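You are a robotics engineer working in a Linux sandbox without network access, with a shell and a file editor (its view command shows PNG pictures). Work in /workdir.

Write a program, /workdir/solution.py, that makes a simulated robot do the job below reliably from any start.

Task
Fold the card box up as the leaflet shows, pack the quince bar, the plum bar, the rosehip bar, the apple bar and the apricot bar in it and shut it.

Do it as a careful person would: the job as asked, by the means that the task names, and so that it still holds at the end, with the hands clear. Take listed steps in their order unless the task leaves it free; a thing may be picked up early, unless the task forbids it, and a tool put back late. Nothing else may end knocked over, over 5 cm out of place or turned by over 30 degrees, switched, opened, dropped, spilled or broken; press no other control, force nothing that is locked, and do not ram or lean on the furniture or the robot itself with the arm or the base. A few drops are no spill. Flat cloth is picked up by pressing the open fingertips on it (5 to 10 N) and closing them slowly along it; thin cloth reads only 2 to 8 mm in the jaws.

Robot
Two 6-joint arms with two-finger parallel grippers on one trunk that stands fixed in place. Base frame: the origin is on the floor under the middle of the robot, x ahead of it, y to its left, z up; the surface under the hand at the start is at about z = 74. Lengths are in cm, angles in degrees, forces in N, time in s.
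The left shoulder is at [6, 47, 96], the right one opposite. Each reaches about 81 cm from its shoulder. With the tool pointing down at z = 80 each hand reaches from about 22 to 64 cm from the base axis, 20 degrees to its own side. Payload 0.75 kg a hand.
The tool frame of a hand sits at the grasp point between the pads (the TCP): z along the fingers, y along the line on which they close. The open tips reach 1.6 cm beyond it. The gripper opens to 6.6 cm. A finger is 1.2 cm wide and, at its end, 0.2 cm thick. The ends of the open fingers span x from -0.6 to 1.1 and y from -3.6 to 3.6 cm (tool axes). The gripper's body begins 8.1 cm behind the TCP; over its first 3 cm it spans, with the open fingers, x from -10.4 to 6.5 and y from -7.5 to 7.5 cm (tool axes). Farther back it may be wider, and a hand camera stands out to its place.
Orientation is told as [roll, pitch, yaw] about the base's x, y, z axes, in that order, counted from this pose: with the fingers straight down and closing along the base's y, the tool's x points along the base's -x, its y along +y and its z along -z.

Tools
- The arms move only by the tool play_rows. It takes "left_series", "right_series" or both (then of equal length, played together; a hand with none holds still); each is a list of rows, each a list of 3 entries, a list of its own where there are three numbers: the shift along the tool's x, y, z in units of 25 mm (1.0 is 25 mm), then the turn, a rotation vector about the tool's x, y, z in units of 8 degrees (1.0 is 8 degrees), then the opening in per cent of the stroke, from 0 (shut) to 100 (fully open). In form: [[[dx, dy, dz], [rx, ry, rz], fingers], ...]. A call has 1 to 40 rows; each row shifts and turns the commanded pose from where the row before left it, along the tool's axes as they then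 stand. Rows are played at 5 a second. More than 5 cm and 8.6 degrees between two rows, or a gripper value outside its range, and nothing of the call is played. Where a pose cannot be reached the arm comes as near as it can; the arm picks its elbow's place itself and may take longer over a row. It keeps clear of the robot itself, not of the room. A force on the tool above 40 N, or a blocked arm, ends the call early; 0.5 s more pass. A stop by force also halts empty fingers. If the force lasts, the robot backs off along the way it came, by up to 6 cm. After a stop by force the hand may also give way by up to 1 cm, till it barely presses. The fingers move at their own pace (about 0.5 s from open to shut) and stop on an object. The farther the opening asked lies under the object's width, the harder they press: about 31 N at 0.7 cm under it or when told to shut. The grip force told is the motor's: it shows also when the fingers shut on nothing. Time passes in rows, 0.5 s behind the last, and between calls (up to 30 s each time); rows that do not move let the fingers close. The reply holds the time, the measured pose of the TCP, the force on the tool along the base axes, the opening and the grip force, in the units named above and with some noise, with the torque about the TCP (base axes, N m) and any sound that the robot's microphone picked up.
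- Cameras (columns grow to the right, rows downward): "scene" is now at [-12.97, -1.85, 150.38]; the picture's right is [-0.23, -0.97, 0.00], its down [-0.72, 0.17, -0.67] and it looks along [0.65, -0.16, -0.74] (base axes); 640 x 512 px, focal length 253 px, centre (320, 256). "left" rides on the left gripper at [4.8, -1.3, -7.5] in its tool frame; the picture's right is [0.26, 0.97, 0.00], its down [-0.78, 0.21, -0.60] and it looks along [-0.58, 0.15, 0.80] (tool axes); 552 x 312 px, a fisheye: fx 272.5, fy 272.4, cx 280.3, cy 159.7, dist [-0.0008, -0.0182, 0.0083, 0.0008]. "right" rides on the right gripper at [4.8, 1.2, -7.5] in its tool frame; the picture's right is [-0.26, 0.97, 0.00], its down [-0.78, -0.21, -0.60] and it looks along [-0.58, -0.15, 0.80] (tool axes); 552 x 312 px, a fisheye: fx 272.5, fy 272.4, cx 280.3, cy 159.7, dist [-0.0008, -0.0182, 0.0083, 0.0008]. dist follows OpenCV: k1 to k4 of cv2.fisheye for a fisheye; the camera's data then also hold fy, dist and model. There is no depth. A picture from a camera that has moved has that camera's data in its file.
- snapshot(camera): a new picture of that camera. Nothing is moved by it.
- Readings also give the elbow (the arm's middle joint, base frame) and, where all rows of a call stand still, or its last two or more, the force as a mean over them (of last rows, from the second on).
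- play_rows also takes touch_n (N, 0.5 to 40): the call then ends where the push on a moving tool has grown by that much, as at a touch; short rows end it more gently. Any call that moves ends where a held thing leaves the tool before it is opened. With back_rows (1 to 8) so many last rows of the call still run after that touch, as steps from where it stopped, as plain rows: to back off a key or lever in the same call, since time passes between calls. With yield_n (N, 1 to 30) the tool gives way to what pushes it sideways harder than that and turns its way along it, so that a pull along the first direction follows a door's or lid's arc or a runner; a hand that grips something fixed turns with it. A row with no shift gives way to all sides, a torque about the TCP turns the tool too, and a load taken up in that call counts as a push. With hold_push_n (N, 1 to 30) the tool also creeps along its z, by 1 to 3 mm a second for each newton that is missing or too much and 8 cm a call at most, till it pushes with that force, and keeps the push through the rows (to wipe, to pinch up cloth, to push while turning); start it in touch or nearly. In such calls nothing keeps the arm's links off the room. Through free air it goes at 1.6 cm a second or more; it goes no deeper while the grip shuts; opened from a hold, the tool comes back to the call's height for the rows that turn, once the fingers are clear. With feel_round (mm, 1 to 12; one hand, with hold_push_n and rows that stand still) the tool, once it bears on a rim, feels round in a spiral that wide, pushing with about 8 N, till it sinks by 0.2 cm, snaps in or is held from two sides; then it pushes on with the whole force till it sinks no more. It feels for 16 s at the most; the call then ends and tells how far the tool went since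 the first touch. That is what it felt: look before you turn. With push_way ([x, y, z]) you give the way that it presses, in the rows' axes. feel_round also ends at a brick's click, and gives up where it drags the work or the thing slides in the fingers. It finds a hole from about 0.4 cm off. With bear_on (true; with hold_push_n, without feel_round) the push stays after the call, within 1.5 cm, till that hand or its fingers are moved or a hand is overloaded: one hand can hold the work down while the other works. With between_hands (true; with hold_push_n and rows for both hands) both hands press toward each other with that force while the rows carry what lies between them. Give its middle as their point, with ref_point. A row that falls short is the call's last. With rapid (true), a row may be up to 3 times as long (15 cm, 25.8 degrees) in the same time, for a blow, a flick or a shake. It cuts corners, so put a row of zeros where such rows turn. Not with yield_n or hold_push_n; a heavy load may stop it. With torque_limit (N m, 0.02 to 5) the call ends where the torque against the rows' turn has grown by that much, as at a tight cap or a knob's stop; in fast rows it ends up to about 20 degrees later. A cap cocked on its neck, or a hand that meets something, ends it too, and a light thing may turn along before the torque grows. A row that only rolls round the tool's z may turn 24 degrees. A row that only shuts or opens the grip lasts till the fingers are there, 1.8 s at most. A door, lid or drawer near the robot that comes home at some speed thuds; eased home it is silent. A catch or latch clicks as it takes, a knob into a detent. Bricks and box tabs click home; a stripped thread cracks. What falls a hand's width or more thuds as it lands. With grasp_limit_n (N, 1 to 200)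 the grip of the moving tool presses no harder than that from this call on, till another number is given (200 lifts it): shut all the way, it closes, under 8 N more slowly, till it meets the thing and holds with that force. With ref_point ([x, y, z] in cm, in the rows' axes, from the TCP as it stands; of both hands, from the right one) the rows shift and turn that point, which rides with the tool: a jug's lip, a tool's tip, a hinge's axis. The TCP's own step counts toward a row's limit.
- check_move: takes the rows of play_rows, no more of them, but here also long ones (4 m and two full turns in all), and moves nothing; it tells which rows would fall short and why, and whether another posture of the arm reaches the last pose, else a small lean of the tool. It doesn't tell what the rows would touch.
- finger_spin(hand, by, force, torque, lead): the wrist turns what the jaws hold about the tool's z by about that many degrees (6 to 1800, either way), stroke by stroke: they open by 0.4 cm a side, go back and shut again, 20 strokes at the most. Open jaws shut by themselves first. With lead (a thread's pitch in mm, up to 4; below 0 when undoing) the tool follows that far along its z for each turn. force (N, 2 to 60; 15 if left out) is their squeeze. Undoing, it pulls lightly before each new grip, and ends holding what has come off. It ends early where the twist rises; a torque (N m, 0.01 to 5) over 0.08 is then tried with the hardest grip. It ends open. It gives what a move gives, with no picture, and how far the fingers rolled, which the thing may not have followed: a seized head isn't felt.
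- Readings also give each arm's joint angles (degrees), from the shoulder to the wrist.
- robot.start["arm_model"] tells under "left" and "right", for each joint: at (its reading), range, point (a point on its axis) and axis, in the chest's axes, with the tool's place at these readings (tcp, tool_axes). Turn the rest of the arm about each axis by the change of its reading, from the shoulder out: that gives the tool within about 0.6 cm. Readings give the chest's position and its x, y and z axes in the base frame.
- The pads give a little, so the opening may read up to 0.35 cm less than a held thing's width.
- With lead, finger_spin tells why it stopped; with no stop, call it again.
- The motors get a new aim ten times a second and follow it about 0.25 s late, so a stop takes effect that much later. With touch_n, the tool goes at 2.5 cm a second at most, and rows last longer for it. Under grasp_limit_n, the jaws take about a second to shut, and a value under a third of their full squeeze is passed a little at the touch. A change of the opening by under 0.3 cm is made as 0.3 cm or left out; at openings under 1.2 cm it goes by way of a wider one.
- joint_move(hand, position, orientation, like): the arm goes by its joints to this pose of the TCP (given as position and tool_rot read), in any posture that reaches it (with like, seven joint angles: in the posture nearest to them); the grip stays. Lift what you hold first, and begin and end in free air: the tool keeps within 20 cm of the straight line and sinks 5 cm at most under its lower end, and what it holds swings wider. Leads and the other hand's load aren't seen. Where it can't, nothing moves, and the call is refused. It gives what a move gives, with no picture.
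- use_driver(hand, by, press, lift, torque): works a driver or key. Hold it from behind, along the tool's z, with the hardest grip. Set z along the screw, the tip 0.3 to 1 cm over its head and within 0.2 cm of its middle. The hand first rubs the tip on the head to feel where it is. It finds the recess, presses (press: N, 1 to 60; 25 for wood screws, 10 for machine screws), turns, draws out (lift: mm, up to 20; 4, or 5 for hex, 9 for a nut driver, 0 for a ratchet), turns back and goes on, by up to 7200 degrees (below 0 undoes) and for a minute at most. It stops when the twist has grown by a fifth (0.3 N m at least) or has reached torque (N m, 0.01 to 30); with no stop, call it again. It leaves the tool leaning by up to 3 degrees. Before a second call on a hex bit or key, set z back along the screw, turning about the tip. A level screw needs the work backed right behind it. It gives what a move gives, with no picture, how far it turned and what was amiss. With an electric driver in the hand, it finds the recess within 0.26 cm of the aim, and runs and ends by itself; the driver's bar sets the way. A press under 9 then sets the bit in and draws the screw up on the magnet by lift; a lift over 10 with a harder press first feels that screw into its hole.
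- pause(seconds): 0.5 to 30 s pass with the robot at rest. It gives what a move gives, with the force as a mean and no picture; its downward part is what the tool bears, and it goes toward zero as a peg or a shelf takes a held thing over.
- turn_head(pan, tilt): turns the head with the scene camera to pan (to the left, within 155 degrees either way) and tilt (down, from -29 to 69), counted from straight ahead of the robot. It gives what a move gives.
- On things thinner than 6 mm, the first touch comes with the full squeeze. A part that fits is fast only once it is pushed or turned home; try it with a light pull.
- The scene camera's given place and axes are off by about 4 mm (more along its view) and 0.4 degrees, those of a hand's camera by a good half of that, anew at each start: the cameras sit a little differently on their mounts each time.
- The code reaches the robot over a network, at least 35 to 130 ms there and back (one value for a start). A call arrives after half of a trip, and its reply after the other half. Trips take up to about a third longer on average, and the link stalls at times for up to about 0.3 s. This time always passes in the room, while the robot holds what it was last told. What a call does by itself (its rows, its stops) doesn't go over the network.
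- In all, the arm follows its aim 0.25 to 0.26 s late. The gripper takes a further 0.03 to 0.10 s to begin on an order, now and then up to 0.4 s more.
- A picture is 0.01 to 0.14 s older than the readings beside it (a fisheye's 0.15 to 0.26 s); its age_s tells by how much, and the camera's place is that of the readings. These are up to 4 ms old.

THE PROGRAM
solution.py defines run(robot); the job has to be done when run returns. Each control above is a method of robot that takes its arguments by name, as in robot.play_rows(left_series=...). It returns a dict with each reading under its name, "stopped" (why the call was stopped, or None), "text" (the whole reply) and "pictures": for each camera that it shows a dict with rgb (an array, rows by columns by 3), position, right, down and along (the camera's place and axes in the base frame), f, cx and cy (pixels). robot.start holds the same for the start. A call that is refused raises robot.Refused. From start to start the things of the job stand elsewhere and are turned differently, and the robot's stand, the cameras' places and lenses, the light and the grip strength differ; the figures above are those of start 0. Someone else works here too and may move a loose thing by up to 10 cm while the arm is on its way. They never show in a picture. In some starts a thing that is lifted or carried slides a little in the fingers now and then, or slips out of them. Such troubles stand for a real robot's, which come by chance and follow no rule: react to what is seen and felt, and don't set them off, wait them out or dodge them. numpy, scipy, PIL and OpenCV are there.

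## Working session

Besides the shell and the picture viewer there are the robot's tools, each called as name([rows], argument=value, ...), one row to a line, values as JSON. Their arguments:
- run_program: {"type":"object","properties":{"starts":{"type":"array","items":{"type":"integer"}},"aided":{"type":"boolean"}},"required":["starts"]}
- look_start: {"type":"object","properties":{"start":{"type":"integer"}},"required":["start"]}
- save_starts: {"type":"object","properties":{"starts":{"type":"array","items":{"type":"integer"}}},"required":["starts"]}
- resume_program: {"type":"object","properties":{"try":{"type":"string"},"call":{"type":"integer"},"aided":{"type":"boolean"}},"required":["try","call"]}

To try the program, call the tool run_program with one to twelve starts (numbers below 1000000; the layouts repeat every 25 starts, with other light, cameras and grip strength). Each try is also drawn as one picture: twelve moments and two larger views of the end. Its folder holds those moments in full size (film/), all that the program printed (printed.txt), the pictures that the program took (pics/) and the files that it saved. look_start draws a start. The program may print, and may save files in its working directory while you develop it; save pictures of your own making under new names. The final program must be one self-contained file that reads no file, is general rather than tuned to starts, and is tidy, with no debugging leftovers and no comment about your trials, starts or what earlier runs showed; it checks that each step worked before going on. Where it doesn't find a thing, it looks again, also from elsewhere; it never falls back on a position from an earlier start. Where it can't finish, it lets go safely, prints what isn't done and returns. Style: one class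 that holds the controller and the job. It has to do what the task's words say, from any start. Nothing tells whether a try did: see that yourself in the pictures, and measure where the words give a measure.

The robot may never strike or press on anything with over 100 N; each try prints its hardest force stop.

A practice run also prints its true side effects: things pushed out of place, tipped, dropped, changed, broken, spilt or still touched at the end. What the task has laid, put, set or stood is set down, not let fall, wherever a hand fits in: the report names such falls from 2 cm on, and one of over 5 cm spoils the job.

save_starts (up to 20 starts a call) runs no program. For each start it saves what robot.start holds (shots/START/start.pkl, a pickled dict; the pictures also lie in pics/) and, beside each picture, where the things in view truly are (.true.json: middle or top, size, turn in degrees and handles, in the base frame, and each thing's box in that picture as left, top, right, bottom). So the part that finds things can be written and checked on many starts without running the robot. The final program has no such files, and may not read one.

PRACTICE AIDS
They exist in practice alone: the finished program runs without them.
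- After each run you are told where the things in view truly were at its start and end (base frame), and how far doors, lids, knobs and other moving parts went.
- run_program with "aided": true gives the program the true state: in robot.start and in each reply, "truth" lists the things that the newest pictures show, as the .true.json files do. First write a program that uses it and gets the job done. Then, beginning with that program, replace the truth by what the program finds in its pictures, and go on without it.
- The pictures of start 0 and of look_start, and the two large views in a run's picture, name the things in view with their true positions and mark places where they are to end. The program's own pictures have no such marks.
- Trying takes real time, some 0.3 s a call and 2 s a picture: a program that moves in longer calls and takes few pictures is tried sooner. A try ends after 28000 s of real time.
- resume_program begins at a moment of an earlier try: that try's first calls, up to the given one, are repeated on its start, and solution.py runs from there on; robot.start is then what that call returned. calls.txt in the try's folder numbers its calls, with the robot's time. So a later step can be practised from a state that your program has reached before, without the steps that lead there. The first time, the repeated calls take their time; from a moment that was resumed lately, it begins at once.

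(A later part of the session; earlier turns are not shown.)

```bash
cd /workdir; cat src/b_things.py
```

```text
# ---------------------------------------------------------------------- the things

def mirrored(half):
    return half + flipped(half)


def flipped(points):
    return [(-u, v) for u, v in points[::-1]]


def slab(parent, crease, out, outline, thick=0.3):
    """A convex plate, hinged to its parent; all is given on the flat blank."""
    corners = np.c_[outline, np.zeros(len(outline))]
    points, tangents = [], []
    for a, b in zip(corners, np.roll(corners, -1, 0)):
        if norm(b - a) > 0.9:
            for t in np.linspace(0.3, norm(b - a) - 0.3, int(norm(b - a) / 0.45)):
                points += [a + unit(b - a) * t + Z * z for z in (0, thick)]
                tangents += [unit(b - a)] * 2
    faces = np.vstack([np.cross(unit(np.roll(corners, -1, 0) - corners), Z), -Z, Z])
    return SimpleNamespace(
        parent=parent, crease=np.array([*crease, 0.15]), axis=np.cross([*out, 0], Z), faces=faces,
        bounds=np.r_[np.sum(faces[:-2] * corners, 1), 0, thick], middle=corners.mean(0) + Z * thick / 2,
        points=np.reshape(points, (-1, 3)), tangents=np.reshape(tangents, (-1, 3)))


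SIDE = [(9.15, -9.33), (13.25, -9.33), (13.25, 9.33), (9.15, 9.33)]
FRONT_EAR = [(9.45, 9.33), (13.07, 9.33), (13.07, 12.45), (12.08, 14.48), (9.45, 14.48)]
BACK_EAR = [(9.45, -14.02), (12.07, -14.02), (13.06, -12.0), (13.06, -9.33), (9.45, -9.33)]
WING = [(8.7, -31.5), (11.92, -30.2), (11.93, -18.0), (11.5, -16.9), (10.8, -15.65), (9.7, -14.55), (8.7, -14.1)]
TAB = [(3.25, 18.25), (6.8, 18.25), (6.65, 18.53), (3.4, 18.53)]
BOX = {
    "floor": slab(None, (0, 0), (0, 0), mirrored([(9.15, -9.66), (9.15, 9.67)])),
    "far side": slab("floor", (9.15, 0), (1, 0), SIDE),
    "near side": slab("floor", (-9.15, 0), (-1, 0), flipped(SIDE)),
    "far front ear": slab("far side", (0, 9.33), (0, 1), FRONT_EAR),
    "near front ear": slab("near side", (0, 9.33), (0, 1), flipped(FRONT_EAR)),
    "far back ear": slab("far side", (0, -9.33), (0, -1), BACK_EAR),
    "near back ear": slab("near side", (0, -9.33), (0, -1), flipped(BACK_EAR)),
    "front wall": slab("floor", (0, 9.67), (0, 1), mirrored([(9.3, 9.67), (9.3, 13.77)])),
    "wall top": slab("front wall", (0, 13.77), (0, 1), mirrored([(8.85, 13.77), (8.85, 14.45)])),
    "inner wall": slab("wall top", (0, 14.45), (0, 1), mirrored([(8.85, 14.45), (8.63, 18.25)])),
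    "far tab": slab("inner wall", (0, 0), (0, 0), TAB),
    "near tab": slab("inner wall", (0, 0), (0, 0), flipped(TAB)),
    "back wall": slab("floor", (0, -9.66), (0, -1), mirrored([(9.15, -13.74), (9.15, -9.66)])),
    "lid": slab("back wall", (0, -13.74), (0, -1), mirrored([(8.7, -32.1), (8.7, -13.74)])),
    "flap": slab("lid", (0, -32.1), (0, -1), mirrored([(6.98, -35.45), (8.15, -32.1)])),
    "far wing": slab("lid", (8.7, 0), (1, 0), WING),
    "near wing": slab("lid", (-8.7, 0), (-1, 0), flipped(WING)),
}
BAR = {"bar": slab(None, (0, 0), (0, 0), mirrored([(2.2, -2.9), (2.2, 2.9)]), thick=1.8)}


def thing(shape, origin, axes, angles=()):
    return SimpleNamespace(shape=shape, origin=np.array(origin, float), axes=axes, angles=dict(angles))


def frames(it):
    """For each plate, the turn and shift that take points of the flat shape to where they now are."""
    placed = {}
    for name, plate in it.shape.items():
        R, t = placed.get(plate.parent, (it.axes, it.origin))
        fold = turn(plate.axis * it.angles.get(name, 0))
        placed[name] = R @ fold, t + R @ (plate.crease - fold @ plate.crease)
    return placed


def changed(it, change, creases=()):
    """The thing shifted and turned in its own axes by change[:6], and bent at these creases by the rest."""
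    angles = {**it.angles, **{name: it.angles.get(name, 0) + by for name, by in zip(creases, change[6:])}}
    return thing(it.shape, it.origin + it.axes @ change[:3], it.axes @ turn(change[3:6]), angles)


def covers(it, eye, points):
    """Whether the lines of sight from the eye through these points meet the thing."""
    hit = np.zeros(len(points), bool)
    for name, (R, t) in frames(it).items():
        plate = it.shape[name]
        rate = (points - eye) @ R @ plate.faces.T + 1e-12
        at = (plate.bounds - plate.faces @ R.T @ (eye - t)) / rate
        hit |= np.where(rate < 0, at, 0).max(1) < np.where(rate > 0, at, np.inf).min(1)
    return hit


# ---------------------------------------------------------------------- pictures

def camera_axes(picture):
    return Rotation.from_matrix(np.column_stack([picture["right"], picture["down"], picture["along"]])).as_matrix()


def make_view(picture, position, axes):
    """A picture, balanced on the pale table, as maps of how pale and how coloured each pixel is."""
    rgb = cv2.GaussianBlur(picture["rgb"].astype(np.float32), (0, 0), 0.6) + 8
    view = SimpleNamespace(position=position, axes=axes, dist=picture.get("dist"),
                           focal=np.array([picture["f"], picture.get("fy", picture["f"])]),
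                           centre=np.array([picture["cx"], picture["cy"]]))
    ground = np.stack(np.meshgrid(np.arange(24, 60), np.arange(-55, 30), TABLE), -1).reshape(-1, 3)
    colours = np.stack([sample(rgb[..., k], project(view, ground)) for k in range(3)], 1)
    colours = colours[np.isfinite(colours[:, 0])]
    colours = colours if len(colours) > 50 else rgb.reshape(-1, 3)
    table = colours[colours[:, 2] >= 0.75 * np.percentile(colours[:, 2], 90)]
    dim = table[table.max(1) <= max(255, np.percentile(table.max(1), 5))]
    white = np.median(dim / dim[:, 2:], 0) * np.median(table[:, 2])
    weight = (rgb / white).min(2, keepdims=True) ** 12
    glare = cv2.GaussianBlur(np.dstack([rgb * weight, weight])[::4, ::4], (0, 0), 4)
    glare = cv2.resize(glare, rgb.shape[1::-1])
    view.rgb = rgb * (glare[..., 3:] + 0.1) / (glare[..., :3] + 0.1 * white)
    view.pale = view.rgb.min(2)
    view.tint = np.log((view.rgb.max(2) + 0.1) / (view.pale + 0.1))
    return view


def project(view, points):
    q = (points - view.position) @ view.axes
    if view.dist is None:
        return view.centre + view.focal * q[..., :2] / np.maximum(q[..., 2:], 1e-3)
    r = np.maximum(np.hypot(q[..., :1], q[..., 1:2]), 1e-9)
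    angle = np.minimum(np.arctan2(r, q[..., 2:]), 1.4)
    return view.centre + view.focal * q[..., :2] / r * angle * np.polyval([*view.dist[::-1], 1], angle ** 2)


def sample(image, pixels):
    return map_coordinates(image, [pixels[..., 1] - 0.5, pixels[..., 0] - 0.5], order=1, cval=np.nan)


def silhouette(it, eye):
    """Points on the thing's outline as seen from the eye: plate, place on it, place, and the way outward."""
    names, local, points, outs = [], [], [], []
    for name, (R, t) in frames(it).items():
        plate = it.shape[name]
        world = plate.points @ R.T + t
        out = unit(np.cross(world - eye, plate.tangents @ R.T))
        outs.append(out * np.sign(np.sum(out * ((plate.points - plate.middle) @ R.T), 1))[:, None])
        names += [name] * len(world)
        local.append(plate.points)
        points.append(world)
    parts = [np.array(names), np.vstack(local), np.vstack(points), np.vstack(outs)]
    for beyond in (0.02, 0.35, 0.8):
        free = ~covers(it, eye, parts[2] + beyond * parts[3])
        parts = [part[free] for part in parts]
    return parts


def contrast(view, inside, outside):
    """How much the pixels at these places look like a coloured thing beside the pale table, from -1 to 1."""
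    a, b = project(view, inside), project(view, outside)
    step = np.clip((sample(view.tint, a) - sample(view.tint, b)) / 0.25, -1, 1)
    return np.nan_to_num(np.where(step > 0, step * (sample(view.pale, b) > sample(view.pale, a)), step))


def best_move(view, it, pivot, moves, margin):
    """The thing, moved by whichever (shift, turn about the pivot) best lays its outline on the picture's."""
    _, _, points, outs = silhouette(it, view.position)
    keep = slice(None, None, max(1, len(points) // 120))
    turns = Rotation.from_rotvec(moves[:, 3:], degrees=True).as_matrix()
    inside, outside = [(points[keep] + side * margin * outs[keep] - pivot) @ turns.transpose(0, 2, 1)
                       + pivot + moves[:, None, :3] for side in (-1, 1)]
    best = contrast(view, inside, outside).sum(1).argmax()
    return thing(it.shape, pivot + turns[best] @ (it.origin - pivot) + moves[best, :3], turns[best] @ it.axes, it.angles)


def grid(*ranges):
    return np.stack(np.meshgrid(*ranges), -1).reshape(-1, len(ranges)).astype(float)


def find_edges(view, points, outs, reach):
    """Pixels of outline points, their normals, and how far along these an edge against the table lies (or nan)."""
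    pixels = project(view, points)
    normals = unit(project(view, points + 0.02 * outs) - pixels + 1e-9)
    steps = np.arange(-reach - 3, reach + 3.1, 0.5)
    line = pixels[:, None] + steps[:, None] * normals[:, None]
    along = normals[:, None, ::-1] * (1, -1)
    pale, tint = [sum(sample(image, line + k * along) for k in (-1, 0, 1)) / 3 for image in (view.pale, view.tint)]
    slope = np.nan_to_num(pale[:, 6:-4] - pale[:, 4:-6])
    real = (tint[:, :-10] - tint[:, 10:] > 0.12) & (pale[:, 10:] > 1.12 * pale[:, :-10]) & (pale[:, 10:] > 0.3)
    before, here, after = slope[:, :-2], slope[:, 1:-1], slope[:, 2:]
    score = here * (real[:, 1:-1] & (here >= before) & (here > after))
    rows, k = np.arange(len(points)), score.argmax(1)
    fine = 0.25 * (before - after) / np.minimum(before - 2 * here + after, -1e-6)
    return pixels, normals, np.where(score[rows, k] > 0.03, steps[6:-6][k] + fine[rows, k], np.nan)


def fit(views, guess, spread, bends=None, reaches=(6, 4, 3, 2, 2)):
    """Lay a thing's outline on the pictures; spread and bends tell how far pose and creases may be off."""
    creases = list(bends or ())
    prior = np.diag(np.maximum(np.r_[spread, [bends[name] for name in creases]], 1e-3) ** -2.0)
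    change = np.zeros(len(prior))
    for reach in reaches:
        it = changed(guess, change, creases)
        nudged = [frames(changed(guess, change + 0.01 * way, creases)) for way in np.eye(len(change))]
        gaps, rates, plates = [], [], []
        for view in views:
            names, local, points, outs = silhouette(it, view.position)
            pixels, normals, gap = find_edges(view, points, outs, reach)
            moved = np.zeros((len(change), len(points), 3))
            for name in set(names):
                moved[:, names == name] = [local[names == name] @ f[name][0].T + f[name][1] for f in nudged]
            found = np.isfinite(gap)
            rates.append(np.sum((project(view, moved) - pixels) * normals, 2).T[found] / 0.01)
            gaps.append(gap[found])
            plates.append(names[found])
        gap, rate, step = np.concatenate(gaps), np.vstack(rates), np.zeros(len(change))
        for scale in np.maximum(reach / np.array([1.5, 2, 3, 4]), 0.7):
            weight = (1 + ((gap - rate @ step) / scale) ** 2) ** -2
            known = rate.T @ (rate * weight[:, None])
            step = np.linalg.solve(known + prior, rate.T @ (weight * gap) - prior @ change)
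        change = change + step
    it = changed(guess, change, creases)
    it.known, it.doubt = known, np.sqrt(np.diag(np.linalg.inv(known + prior)))
    it.matched = list(np.concatenate(plates)[np.abs(gap - rate @ step) < 1.2])
    return it


def sighting(view, it, q=None):
    """What a fit tells of a camera's place: the thing's pose in the camera's axes, and how far to trust it."""
    scatter = np.linalg.inv(it.known / 0.8 ** 2 + 1e-3 * np.eye(6)) + np.diag(np.r_[[0.04] * 3, [0.08] * 3] ** 2)
    return (q, view.axes.T @ (it.origin - view.position), view.axes.T @ it.axes,
            np.linalg.cholesky(np.linalg.inv(scatter)).T)


def camera_errors(camera, usual, blank, sightings):
    """The errors for which camera(q, errors) sees the blank where it lies, and each sighting's misfit."""
    def misfit(errors):
        parts = []
        for q, offset, axes, trust in sightings:
            p, R = camera(q, errors)
            parts.append(trust @ np.r_[blank.axes.T @ (p + R @ offset - blank.origin), turn_of(blank.axes.T @ R @ axes)])
        return np.r_[np.concatenate(parts), errors / usual]

    best = least_squares(misfit, np.zeros(len(usual)), x_scale=usual, max_nfev=10)
    return best.x, np.linalg.norm(best.fun[:-len(usual)].reshape(-1, 6), axis=1)


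CELL = 0.4
PLAN = np.stack(np.meshgrid(np.arange(20, 74, CELL), np.arange(-30, 50, CELL), TABLE, indexing="ij"), -1)[:, :, 0]
# hue, how far it may be off, least tint, least brightness
WRAPPERS = {"quince": (55, 13, 0.25, 0.55), "plum": (290, 32, 0.2, 0.2), "rosehip": (1, 14, 0.45, 0.4),
            "apple": (100, 27, 0.28, 0.3), "apricot": (28, 11, 0.55, 0.6)}


def wrapper(view, name):
    """A map of the pixels that have this bar's colour."""
    hue, off, tint, bright = WRAPPERS[name]
    hsv = cv2.cvtColor(view.rgb.astype(np.float32), cv2.COLOR_RGB2HSV)
    return ((np.abs((hsv[..., 0] - hue + 180) % 360 - 180) < off) & (view.tint > tint) & (hsv[..., 2] > bright)) * 1.0


def find_bar(view, name, box):
    """The bar of this colour, lying on the table beside the box, or None."""
    points = PLAN + 1.3 * Z
    shown = np.nan_to_num(sample(wrapper(view, name), project(view, points)))
    shown[shown > 0] *= ~covers(box, view.position, points[shown > 0])
    blobs = cv2.GaussianBlur(shown, (0, 0), 2.2 / CELL) - cv2.GaussianBlur(shown, (0, 0), 5 / CELL)
    best, most = None, 0.35
    for _ in range(3):
        peak = np.unravel_index(blobs.argmax(), blobs.shape)
        if blobs[peak] < 0.04:
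            break
        near = np.linalg.norm(PLAN - PLAN[peak], axis=2) < 5.5
        middle = np.average(PLAN[near], 0, shown[near] + 1e-9)
        blobs[near] = 0
        for yaw in (0, 45, 90, 135):
            moves = grid(np.arange(-1.5, 1.6, 0.5), np.arange(-1.5, 1.6, 0.5), 0, 0, 0, (-18, -9, 0, 9, 18))
            guess = best_move(view, thing(BAR, middle, turn(Z * yaw)), middle, moves, 0.5)
            bar = fit([view], guess, (1, 1, 0, 0, 0, 15), reaches=(4, 3, 2))
            share = len(bar.matched) / len(silhouette(bar, view.position)[0])
            if share > most:
                best, most = bar, share
    return best


def bare_table(view, box):
    """For each cell of the plan, how far it is to the next thing or table edge."""
    pixels = project(view, PLAN)
    bare = (sample(view.pale, pixels) > 0.4) & (sample(view.tint, pixels) < 0.17)
    bare[bare] = ~covers(box, view.position, PLAN[bare])
    return cv2.distanceTransform(cv2.medianBlur(bare.astype(np.uint8), 5), cv2.DIST_L2, 5) * CELL


def bar_grasp(bar, lead, tilt):
    """Tool pose on a bar; the fingers lean by tilt along the level way that is turned by lead from its length."""
    way = turn(Z * (heading(bar.axes) + lead)) @ Y
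    R = tool_axes(way * sin(tilt) - Z * cos(tilt), np.cross(Z, way))
    return bar.origin + Z * (0.45 + 0.6 * sin(tilt)) + way * 0.5 * sin(tilt) - R @ fingertip(), R


def pinch_pose(box, crease, out, fold, reach, lean, flip, width=0.3):
    """Tool pose on a plate that stands at the angle fold, the tips reach from its crease; opens outward."""
    along = box.axes @ (out * cos(fold) + Z * sin(fold))
    face = box.axes @ (Z * cos(fold) - out * sin(fold))
    R = tool_axes(-along * cos(lean) + box.axes @ np.cross(out, Z) * sin(lean), face * flip)
    return at(box, crease) + along * reach + face * 0.15 - R @ fingertip(flip, width), R


def at(it, *place):
    return it.origin + it.axes @ np.hstack(place)


def swung(pose, pivot, rotation):
    """A position and axes, turned about a pivot."""
    return pivot + rotation @ (pose[0] - pivot), rotation @ pose[1]


def wall_chain(front, top):
    """Where the inner wall's crease lies, seen from the front wall's crease."""
    return np.array([0, 4.1 * cos(front) + 0.68 * cos(front + top), 4.1 * sin(front) + 0.68 * sin(front + top)])
```

```bash
cd /workdir; cat src/c_arms.py
```

```text
# ---------------------------------------------------------------------- the job

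REST = {"left": np.array([30.0, 38, 98]), "right": np.array([32.0, -42, 98])}
# tool poses (x, y, z, roll, pitch, yaw) from which a hand looks at the flat blank to learn its errors
VIEWPOINTS = {
    "left": [(27, 13, 90, -20, -30, -50), (32, 12, 89, -30, 5, -80), (41, 14, 87, -55, -35, -30),
             (36, 12, 94, -5, -35, -140), (34, -2, 93, 55, 0, -95), (39, -9, 86, -10, 50, 140),
             (38, -7, 89, -25, 45, 45)],
    "right": [(30, -38, 93, 20, 0, -5), (43, -41, 85, 30, -30, 65), (44, -25, 94, 60, 20, -130),
              (30, -11, 94, 40, 30, -130), (32, -19, 89, -45, 25, 20), (36, -9, 93, -30, 15, -90),
              (44, -42, 96, -45, 35, -140)],
}
CREASES = [name for name, plate in BOX.items() if norm(plate.axis)]
HANDLE_BENDS = {"front wall": 18, "wall top": 11, "inner wall": 12}
PARK_LINE = 17.0
PACK_TILT = 25
SLOTS = [(0, -0.9), (-5.0, -5.3), (5.0, -5.3), (-5.0, 3.6), (5.0, 3.6)]


class BoxJob:
    """Drives both arms and does the job. A check that fails raises RuntimeError; run() then tries again."""

    def __init__(self, robot):
        self.robot = robot
        self.reply = robot.start
        self.arms = {hand: self.make_arm(hand) for hand in HANDS}
        self.scene_errors = np.zeros(6)
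        self.box = thing(BOX, (40, -18, TABLE), np.eye(3))
        self.handle = None
        self.bars = {}
        self.packed = {}
        self.clicks = 0

    def check(self, good, trouble):
        if not good:
            raise RuntimeError(trouble)

    # ------------------------------------------------------------------ arms

    def make_arm(self, hand):
        start = self.robot.start
        model, chest, picture = start["arm_model"][hand], np.array(start["chest position"]), start["pictures"][hand]
        arm = SimpleNamespace(
            q0=np.array(model["at"])[JOINTS], points=np.array(model["point"])[JOINTS] + chest,
            axes=unit(np.array(model["axis"])[JOINTS]), limits=np.array(model["range"])[JOINTS],
            p0=np.array(model["tcp"]) + chest, R0=Rotation.from_matrix(np.array(model["tool_axes"]).T).as_matrix(),
            errors=np.zeros(18), way=np.zeros(6), grip=100.0, load=np.zeros(3))
        arm.shoulder, arm.q, arm.sent = arm.points[1], arm.q0.copy(), (arm.p0, arm.R0)
        arm.mount = arm.R0.T @ (picture["position"] - arm.p0), arm.R0.T @ camera_axes(picture)
        return arm

    def read_joints(self, hand):
        rough = np.array(self.reply[hand + "_joint angles"])[JOINTS]
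        R = Rotation.from_euler("xyz", self.reply[hand + "_tool_rot"], degrees=True).as_matrix() @ TOOL_DOWN
        fine = inverse(self.arms[hand], np.array(self.reply[hand + "_position"]), R, rough)
        return fine if fine is not None and np.abs(fine - rough).max() < 0.5 else rough

    def pose(self, hand):
        """Where the tool is."""
        return true_pose(self.arms[hand], self.read_joints(hand))

    def aim(self, hand):
        """Where the tool was last asked to be."""
        return true_pose(self.arms[hand], self.arms[hand].q)

    def width(self, hand):
        return self.reply[hand + "_gripper_width"]

    def reaches(self, hand, p, R, most=56.5):
        q = posture(self.arms[hand], p, R) if 26 < stretch(self.arms[hand], p, R) < most else None
        return q is not None and q[4] > 15 and abs(q[5]) < 160

    def trace(self, hand, stops, step, swing):
        """Joints, grip and load row by row along straight lines through stops of (p, R[, grip[, load]])."""
        arm = self.arms[hand]
        (p0, R0), grip0, load0, q, rows = self.aim(hand), arm.grip, arm.load, arm.q, []
        for p, R, *more in stops:
            grip, load = more[0] if more else grip0, more[1] if len(more) > 1 else np.zeros(3)
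            spin = turn_of(R0.T @ R)
            count = int(max(norm(p - p0) / step, norm(spin) / swing) - 1e-3) + 1
            for t in np.arange(1, count + 1) / count:
                q = joints_for(arm, p0 + (p - p0) * t, R0 @ turn(spin * t), q)
                self.check(q is not None, f"the {hand} hand cannot reach {np.round(p, 1)}")
                rows.append((q, grip0 + (grip - grip0) * t, load0 + (load - load0) * t))
            p0, R0, grip0, load0 = p, R, grip, load
        return rows

    def encode(self, hand, rows):
        """Rows for play_rows; each leads by what joint friction and the wanted push hold back."""
        arm, series = self.arms[hand], []
        for q, grip, load in rows:
            arm.way = np.clip(arm.way + (q - arm.q) / 0.06, -1, 1)
            torque = np.degrees(forward(arm, q + arm.errors[:6])[2][:3].T @ load) / 100
            p, R, _ = forward(arm, q + arm.way * JOINT_DRAG - JOINT_SAG + torque / JOINT_STIFFNESS)
            shift, spin = arm.sent[1].T @ (p - arm.sent[0]), turn_of(arm.sent[1].T @ R)
            part = min(1, 4.9 / max(norm(shift), 1e-9), 8.5 / max(norm(spin), 1e-9))
            series.append([list(shift * part / 2.5), list(spin * part / 8), float(np.clip(grip, 0, 100))])
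            arm.sent = arm.sent[0] + arm.sent[1] @ shift * part, arm.sent[1] @ turn(spin * part)
            arm.q, arm.grip, arm.load = q, grip, load
        return series

    def play(self, rows, **options):
        """Play rows of joints for one hand or both."""
        count = max(len(r) for r in rows.values())
        rows = {hand: r + [r[-1]] * (count - len(r)) for hand, r in rows.items()}
        for first in range(0, count, 40):
            series = {hand + "_series": self.encode(hand, r[first:first + 40]) for hand, r in rows.items()}
            self.reply = self.robot.play_rows(**series, **options)
            self.clicks += self.reply["text"].count("click")
            if self.reply["stopped"] or "out of reach" in self.reply["text"]:
                for hand in rows:
                    arm = self.arms[hand]
                    arm.q, arm.way, arm.load = self.read_joints(hand), np.zeros(6), np.zeros(3)
                    arm.sent = forward(arm, arm.q)[:2]
                self.check(False, self.reply["stopped"] or "a hand fell short of its aim")

    def move(self, step=2.0, swing=5.0, **stops):
        self.play({hand: self.trace(hand, hand_stops, step, swing) for hand, hand_stops in stops.items()})

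    def grip(self, hand, opening, load=np.zeros(3), **options):
        self.play({hand: [(self.arms[hand].q, opening, load)]}, **options)

    def shift(self, hand, *steps):
        """Move a hand by these steps, one after the other, without turning it."""
        p, R = self.aim(hand)
        self.move(**{hand: [(p + by, R) for by in np.cumsum(steps, 0)]})

    def wait(self, seconds):
        self.reply = self.robot.pause(seconds=seconds)

    def fly(self, **goals):
        """Take hands through free air to (p, R[, grip]): the tip goes straight, the joints choose the turn."""
        rows = {}
        for hand, (p, R, *grip) in goals.items():
            arm, p0 = self.arms[hand], self.aim(hand)[0]
            goal = posture(arm, p, R)
            self.check(goal is not None, f"the {hand} hand cannot reach {np.round(p, 1)}")
            axes = [true_pose(arm, arm.q + (goal - arm.q) * t)[1] for t in np.linspace(0, 1, 9)]
            spin = sum(norm(turn_of(a.T @ b)) for a, b in zip(axes, axes[1:]))
            count, rows[hand] = int(max(norm(p - p0) / 3, spin / 6.5)) + 1, []
            for t in np.arange(1, count + 1) / count:
                q = arm.q + (goal - arm.q) * t
                straight = joints_for(arm, p0 + (p - p0) * t, true_pose(arm, q)[1], q)
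                near = straight is not None and np.abs(straight - q).max() < 30
                rows[hand].append((straight if near else q, grip[0] if grip else arm.grip, np.zeros(3)))
        self.play(rows)

    def rest(self, *hands):
        self.fly(**{hand: (REST[hand], TOOL_DOWN, 100) for hand in hands})

    def outward(self, hand, point, tilt):
        """Tool axes that lean by tilt away from the hand's shoulder."""
        way = unit((point - self.arms[hand].shoulder) * (1, 1, 0))
        return tool_axes(way * sin(tilt) - Z * cos(tilt), np.cross(Z, way))

    def press(self, hand, point, R, opening, force):
        p = point - R @ fingertip()
        self.fly(**{hand: (p + 8 * Z, R, opening)})
        self.move(1, **{hand: [(p + 0.5 * Z, R), (p, R), (p, R), (p, R, opening, -force * Z)]})

    # ------------------------------------------------------------------ eyes

    def look(self, camera="scene"):
        picture = self.robot.snapshot(camera=camera)["pictures"][camera]
        if camera == "scene":
            return make_view(picture, picture["position"] + self.scene_errors[:3],
                             turn(self.scene_errors[3:]) @ camera_axes(picture))
        arm = self.arms[camera]
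        return make_view(picture, *camera_pose(arm, self.read_joints(camera), arm.errors))

    def look_round(self):
        """Views of the table: the head's, and then those of hands that hold nothing."""
        yield self.look()
        for hand, y in (("left", 22), ("left", 4), ("right", -12)):
            if not (hand == "left" and self.handle):
                self.fly(**{hand: (np.array([40.0, y, 104]), turn(-15 * Y) @ TOOL_DOWN, 100)})
                view = self.look(hand)
                self.rest(hand)
                yield view

    def see_box(self):
        """Find the box, as far as it is folded, lying on the table; gives the view."""
        bends = dict.fromkeys(CREASES, 4)
        for view in self.look_round():
            guess, wanted = self.box, len(silhouette(self.box, view.position)[0])
            near = grid(np.arange(-2, 2.1, 0.8), np.arange(-2, 2.1, 0.8), 0, 0, 0, np.arange(-6, 7, 2))
            wide = grid(np.arange(-18, 19, 2.25), np.arange(-24, 25, 2.4), 0, 0, 0, np.arange(-56, 57, 7))
            fits = []
            for start in (guess, best_move(view, guess, guess.origin, wide, 1.6)):
                start = best_move(view, start, start.origin, near, 0.8)
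                fits.append(fit([view], start, (2, 2, 0, 0, 0, 5), bends))
            best = max(fits, key=lambda it: len(it.matched))
            if len(best.matched) > 0.3 * wanted and best.doubt[:2].max() < 0.25:
                self.box = thing(BOX, best.origin, best.axes, guess.angles)
                return view
        self.check(False, "the box is not to be seen")

    def see_tipped(self, expected):
        """The box as it hangs from the left hand, with the bends of its lid."""
        view = self.look()
        moves = grid(*[np.arange(-1.5, 1.6, 0.75)] * 2, 0, 0, 0, (-4, -2, 0, 2, 4))
        seen = fit([view], best_move(view, expected, expected.origin, moves, 0.8), (0.8, 0.8, 0.8, 3, 3, 3),
                   dict.fromkeys(CREASES, 2))
        self.check(len(seen.matched) > 80, "the box does not hang as it should")
        return seen

    def shows_card(self, view, **angles):
        """Whether there is card beside the folded box where it would be with these other angles."""
        angles = {name.replace("_", " "): angle for name, angle in angles.items()}
        other = frames(thing(BOX, self.box.origin, self.box.axes, {**self.box.angles, **angles}))
        points = np.vstack([(0.7 * BOX[name].points + 0.3 * BOX[name].middle) @ other[name][0].T + other[name][1]
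                            for name in angles])
        beside = points[~covers(self.box, view.position, points)]
        return np.sum(sample(view.tint, project(view, beside)) > 0.2) > max(0.6 * len(beside), 0.15 * len(points))

    def see_bars(self):
        """Find the bars that are not yet packed; gives the head's view."""
        self.bars, views = {}, []
        for view in self.look_round():
            views.append(view)
            for name in set(WRAPPERS) - set(self.packed) - set(self.bars):
                bar = find_bar(view, name, self.box)
                if bar is not None:
                    self.bars[name] = bar
            if len(self.bars) + len(self.packed) == len(WRAPPERS):
                return views[0]
        self.check(False, "a bar is not to be seen")

    def calibrate(self):
        """Learn the errors of the head's camera and of both arms from the flat blank."""
        self.reply = self.robot.turn_head(pan=-8, tilt=50)
        self.rest(*HANDS)
        self.scene_errors = np.zeros(6)
        view = self.see_box()
        blank, loose = self.box, (5, 5, 5, 15, 15, 15)
        self.scene_errors, _ = camera_errors(lambda _, e: (view.position + e[:3], turn(e[3:]) @ view.axes),
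                                             SCENE_ERRORS, blank, [sighting(view, fit([view], blank, loose))])
        for hand, arm in self.arms.items():
            arm.errors, sightings, misfits = np.zeros(18), [], []
            for *p, roll, pitch, yaw in VIEWPOINTS[hand]:
                R = Rotation.from_euler("xyz", (roll, pitch, yaw), degrees=True).as_matrix() @ TOOL_DOWN
                self.fly(**{hand: (np.array(p, float), R)})
                self.wait(0.6)
                view = self.look(hand)
                span = np.linspace(-1, 1, 15) * (11 if len(sightings) < 3 else 4)
                moves = grid(0, 0, 0, span, span, span[1::3])
                moves[:, 3:] = moves[:, 3:] @ view.axes.T
                seen = fit([view], best_move(view, blank, view.position, moves, 0.7), loose, reaches=(14, 10, 6, 4, 3, 2))
                if len(seen.matched) > 60:
                    sightings.append(sighting(view, seen, self.read_joints(hand)))
                    while sightings:
                        arm.errors, misfits = camera_errors(lambda q, e: camera_pose(arm, q, e), ARM_ERRORS, blank, sightings)
                        if misfits.max() < 7:
                            break
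                        del sightings[misfits.argmax()]
            self.rest(hand)
            self.check(len(sightings) >= 5, f"the {hand} hand's camera did not make out the blank")
        self.see_box()
        self.check(norm(self.box.origin - blank.origin) < 0.4, "the blank was moved while the hands looked at it")
```

```bash
cd /workdir; cat src/d_bars.py
```

```text
    # ------------------------------------------------------------------ bars

    def grasps(self, hand, name, tilts=(PACK_TILT, 35, 45), leads=None):
        """Ways (lead, tilt) for a hand to take a bar, the easiest first."""
        bar, ways = self.bars[name], []
        for lead in leads or (0, 180, 90, 270, 12, -12, 168, 192, 24, -24, 156, 204, 83, 97, 263, 277):
            for tilt in tilts:
                p, R = bar_grasp(bar, lead, tilt)
                tips = [p + R @ fingertip(side, 7.4) for side in (-1, 1)]
                room = min([norm(np.maximum(np.abs(other.axes.T @ (tip - other.origin))[:2] - (2.2, 2.9), 0))
                            for other in self.bars.values() if other is not bar for tip in tips] + [9])
                rear = min((p + R @ (x, y, -9))[0] for x, y in ((7, 0), (-12, 0), (0, 8), (0, -8)))
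                cost = abs((lead + 45) % 90 - 45) + 20 * (abs(sin(lead)) > 0.7) + tilt / 2 + 60 * (room < 0.8)
                ways.append((cost + 4 * max(0, stretch(self.arms[hand], p, R) - 54), rear, p, R, lead, tilt))
        for _, rear, p, R, lead, tilt in sorted(ways, key=lambda way: way[0]):
            if rear > 20 and self.reaches(hand, p, R, 57.5) and self.reaches(hand, p + 5 * Z, R, 57.5):
                yield lead, tilt

    def packing_grasp(self, name):
        return next(self.grasps("left", name, (PACK_TILT,), (0, 180)), None)

    def pick(self, hand, name, lead, tilt):
        """Take a bar, after a look from above it; tells whether it is in the fingers."""
        expected = self.bars[name]
        p, R = bar_grasp(expected, lead, tilt)
        self.fly(**{hand: (p + 5 * Z, R, 100)})
        self.wait(0.6)
        bar = find_bar(self.look(hand), name, self.box)
        if bar is None or norm(bar.origin - expected.origin) > 1:
            return False
        if bar.axes[:, 0] @ expected.axes[:, 0] < 0:
            bar.axes = bar.axes @ turn(180 * Z)
        if bar.axes[:, 0] @ expected.axes[:, 0] < cos(25):
            return False
        p, R = bar_grasp(bar, lead, tilt)
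        self.move(1.5, **{hand: [(p + 3 * Z, R), (p, R), (p, R)]})
        if self.pose(hand)[0][2] < p[2] + 0.8:
            self.grip(hand, 0, grasp_limit_n=6)
            if abs(self.width(hand) - (5.7 if abs(sin(lead)) > 0.7 else 4.3)) < 0.7:
                return True
            self.grip(hand, 100)
        self.shift(hand, 6 * Z)
        return False

    def set_down(self, hand, p, R, height):
        """Carry the bar in the fingers low over the table to a tool pose and let it go there."""
        self.shift(hand, height * Z)
        self.fly(**{hand: (p + height * Z, R)})
        self.check(self.width(hand) > 3.5, "a bar slipped from the fingers")
        self.move(1, **{hand: [(p + Z, R), (p, R), (p, R, 0, -1.5 * Z)]})
        self.grip(hand, min(100, (self.width(hand) + 0.8) / STROKE * 100))
        self.shift(hand, 7 * Z)

    def free_place(self, hand, view, lead, tilt):
        """A tool pose that sets a bar down beside the work, or for the right hand where the left can take it."""
        x, y = PLAN[..., 0], PLAN[..., 1]
        zone = (x > 27) & (x < 53) & ((y > PARK_LINE + 0.5) & (y < 36) if hand == "left" else (y > -8) & (y < 16))
        places = PLAN[zone & (bare_table(view, self.box) > 4.6)]
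        cost = places @ (0.25, 1, 0) if hand == "left" else np.linalg.norm(places[:, :2] - (40, 4), axis=1)
        for place in places[np.argsort(cost)][:600:3]:
            away = heading(self.outward(hand, place, 0) @ TOOL_DOWN) - 90
            for way in (180, away, away - 25, away + 25) if hand == "left" else (away, away + 25, away - 25):
                p, R = bar_grasp(thing(BAR, place, turn(Z * way)), 0, tilt)
                if self.reaches(hand, p, R) and self.reaches(hand, p + 5 * Z, R):
                    return p, R
        self.check(False, "there is no free place for a bar")

    def park(self, names, view):
        """Move one of these bars to where the left hand can pack it, or for a start into its reach."""
        for hand in HANDS:
            for name in sorted(names, key=lambda name: -self.bars[name].origin[1]):
                way = next(self.grasps(hand, name), None)
                if way:
                    goal = self.free_place(hand, view, *way)
                    if self.pick(hand, name, *way):
                        self.set_down(hand, *goal, 3)
                    self.rest(hand)
                    return
        self.check(False, f"the {names[0]} bar is out of reach")

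    def clear_work_area(self):
        for _ in range(14):
            view = self.see_bars()
            astray = [name for name, bar in self.bars.items() if bar.origin[1] < PARK_LINE or not self.packing_grasp(name)]
            if not astray:
                return
            self.park(astray, view)
        self.check(False, "bars still lie where the box is to be folded")

    def pack(self):
        for _ in range(14):
            self.see_box()
            view = self.see_bars()
            if not self.bars:
                return
            ready = [name for name in self.bars if self.packing_grasp(name)]
            if not ready:
                self.park(list(self.bars), view)
                continue
            name = min(ready, key=lambda name: self.bars[name].origin[1])
            slot = next(slot for slot in SLOTS if slot not in self.packed.values())
            if self.pick("left", name, *self.packing_grasp(name)):
                self.set_down("left", *bar_grasp(thing(BAR, at(self.box, slot, 0.3), self.box.axes), 180, PACK_TILT), 5.3)
                self.packed[name] = slot
            self.rest("left")
        self.check(False, "not all bars are in the box")
```

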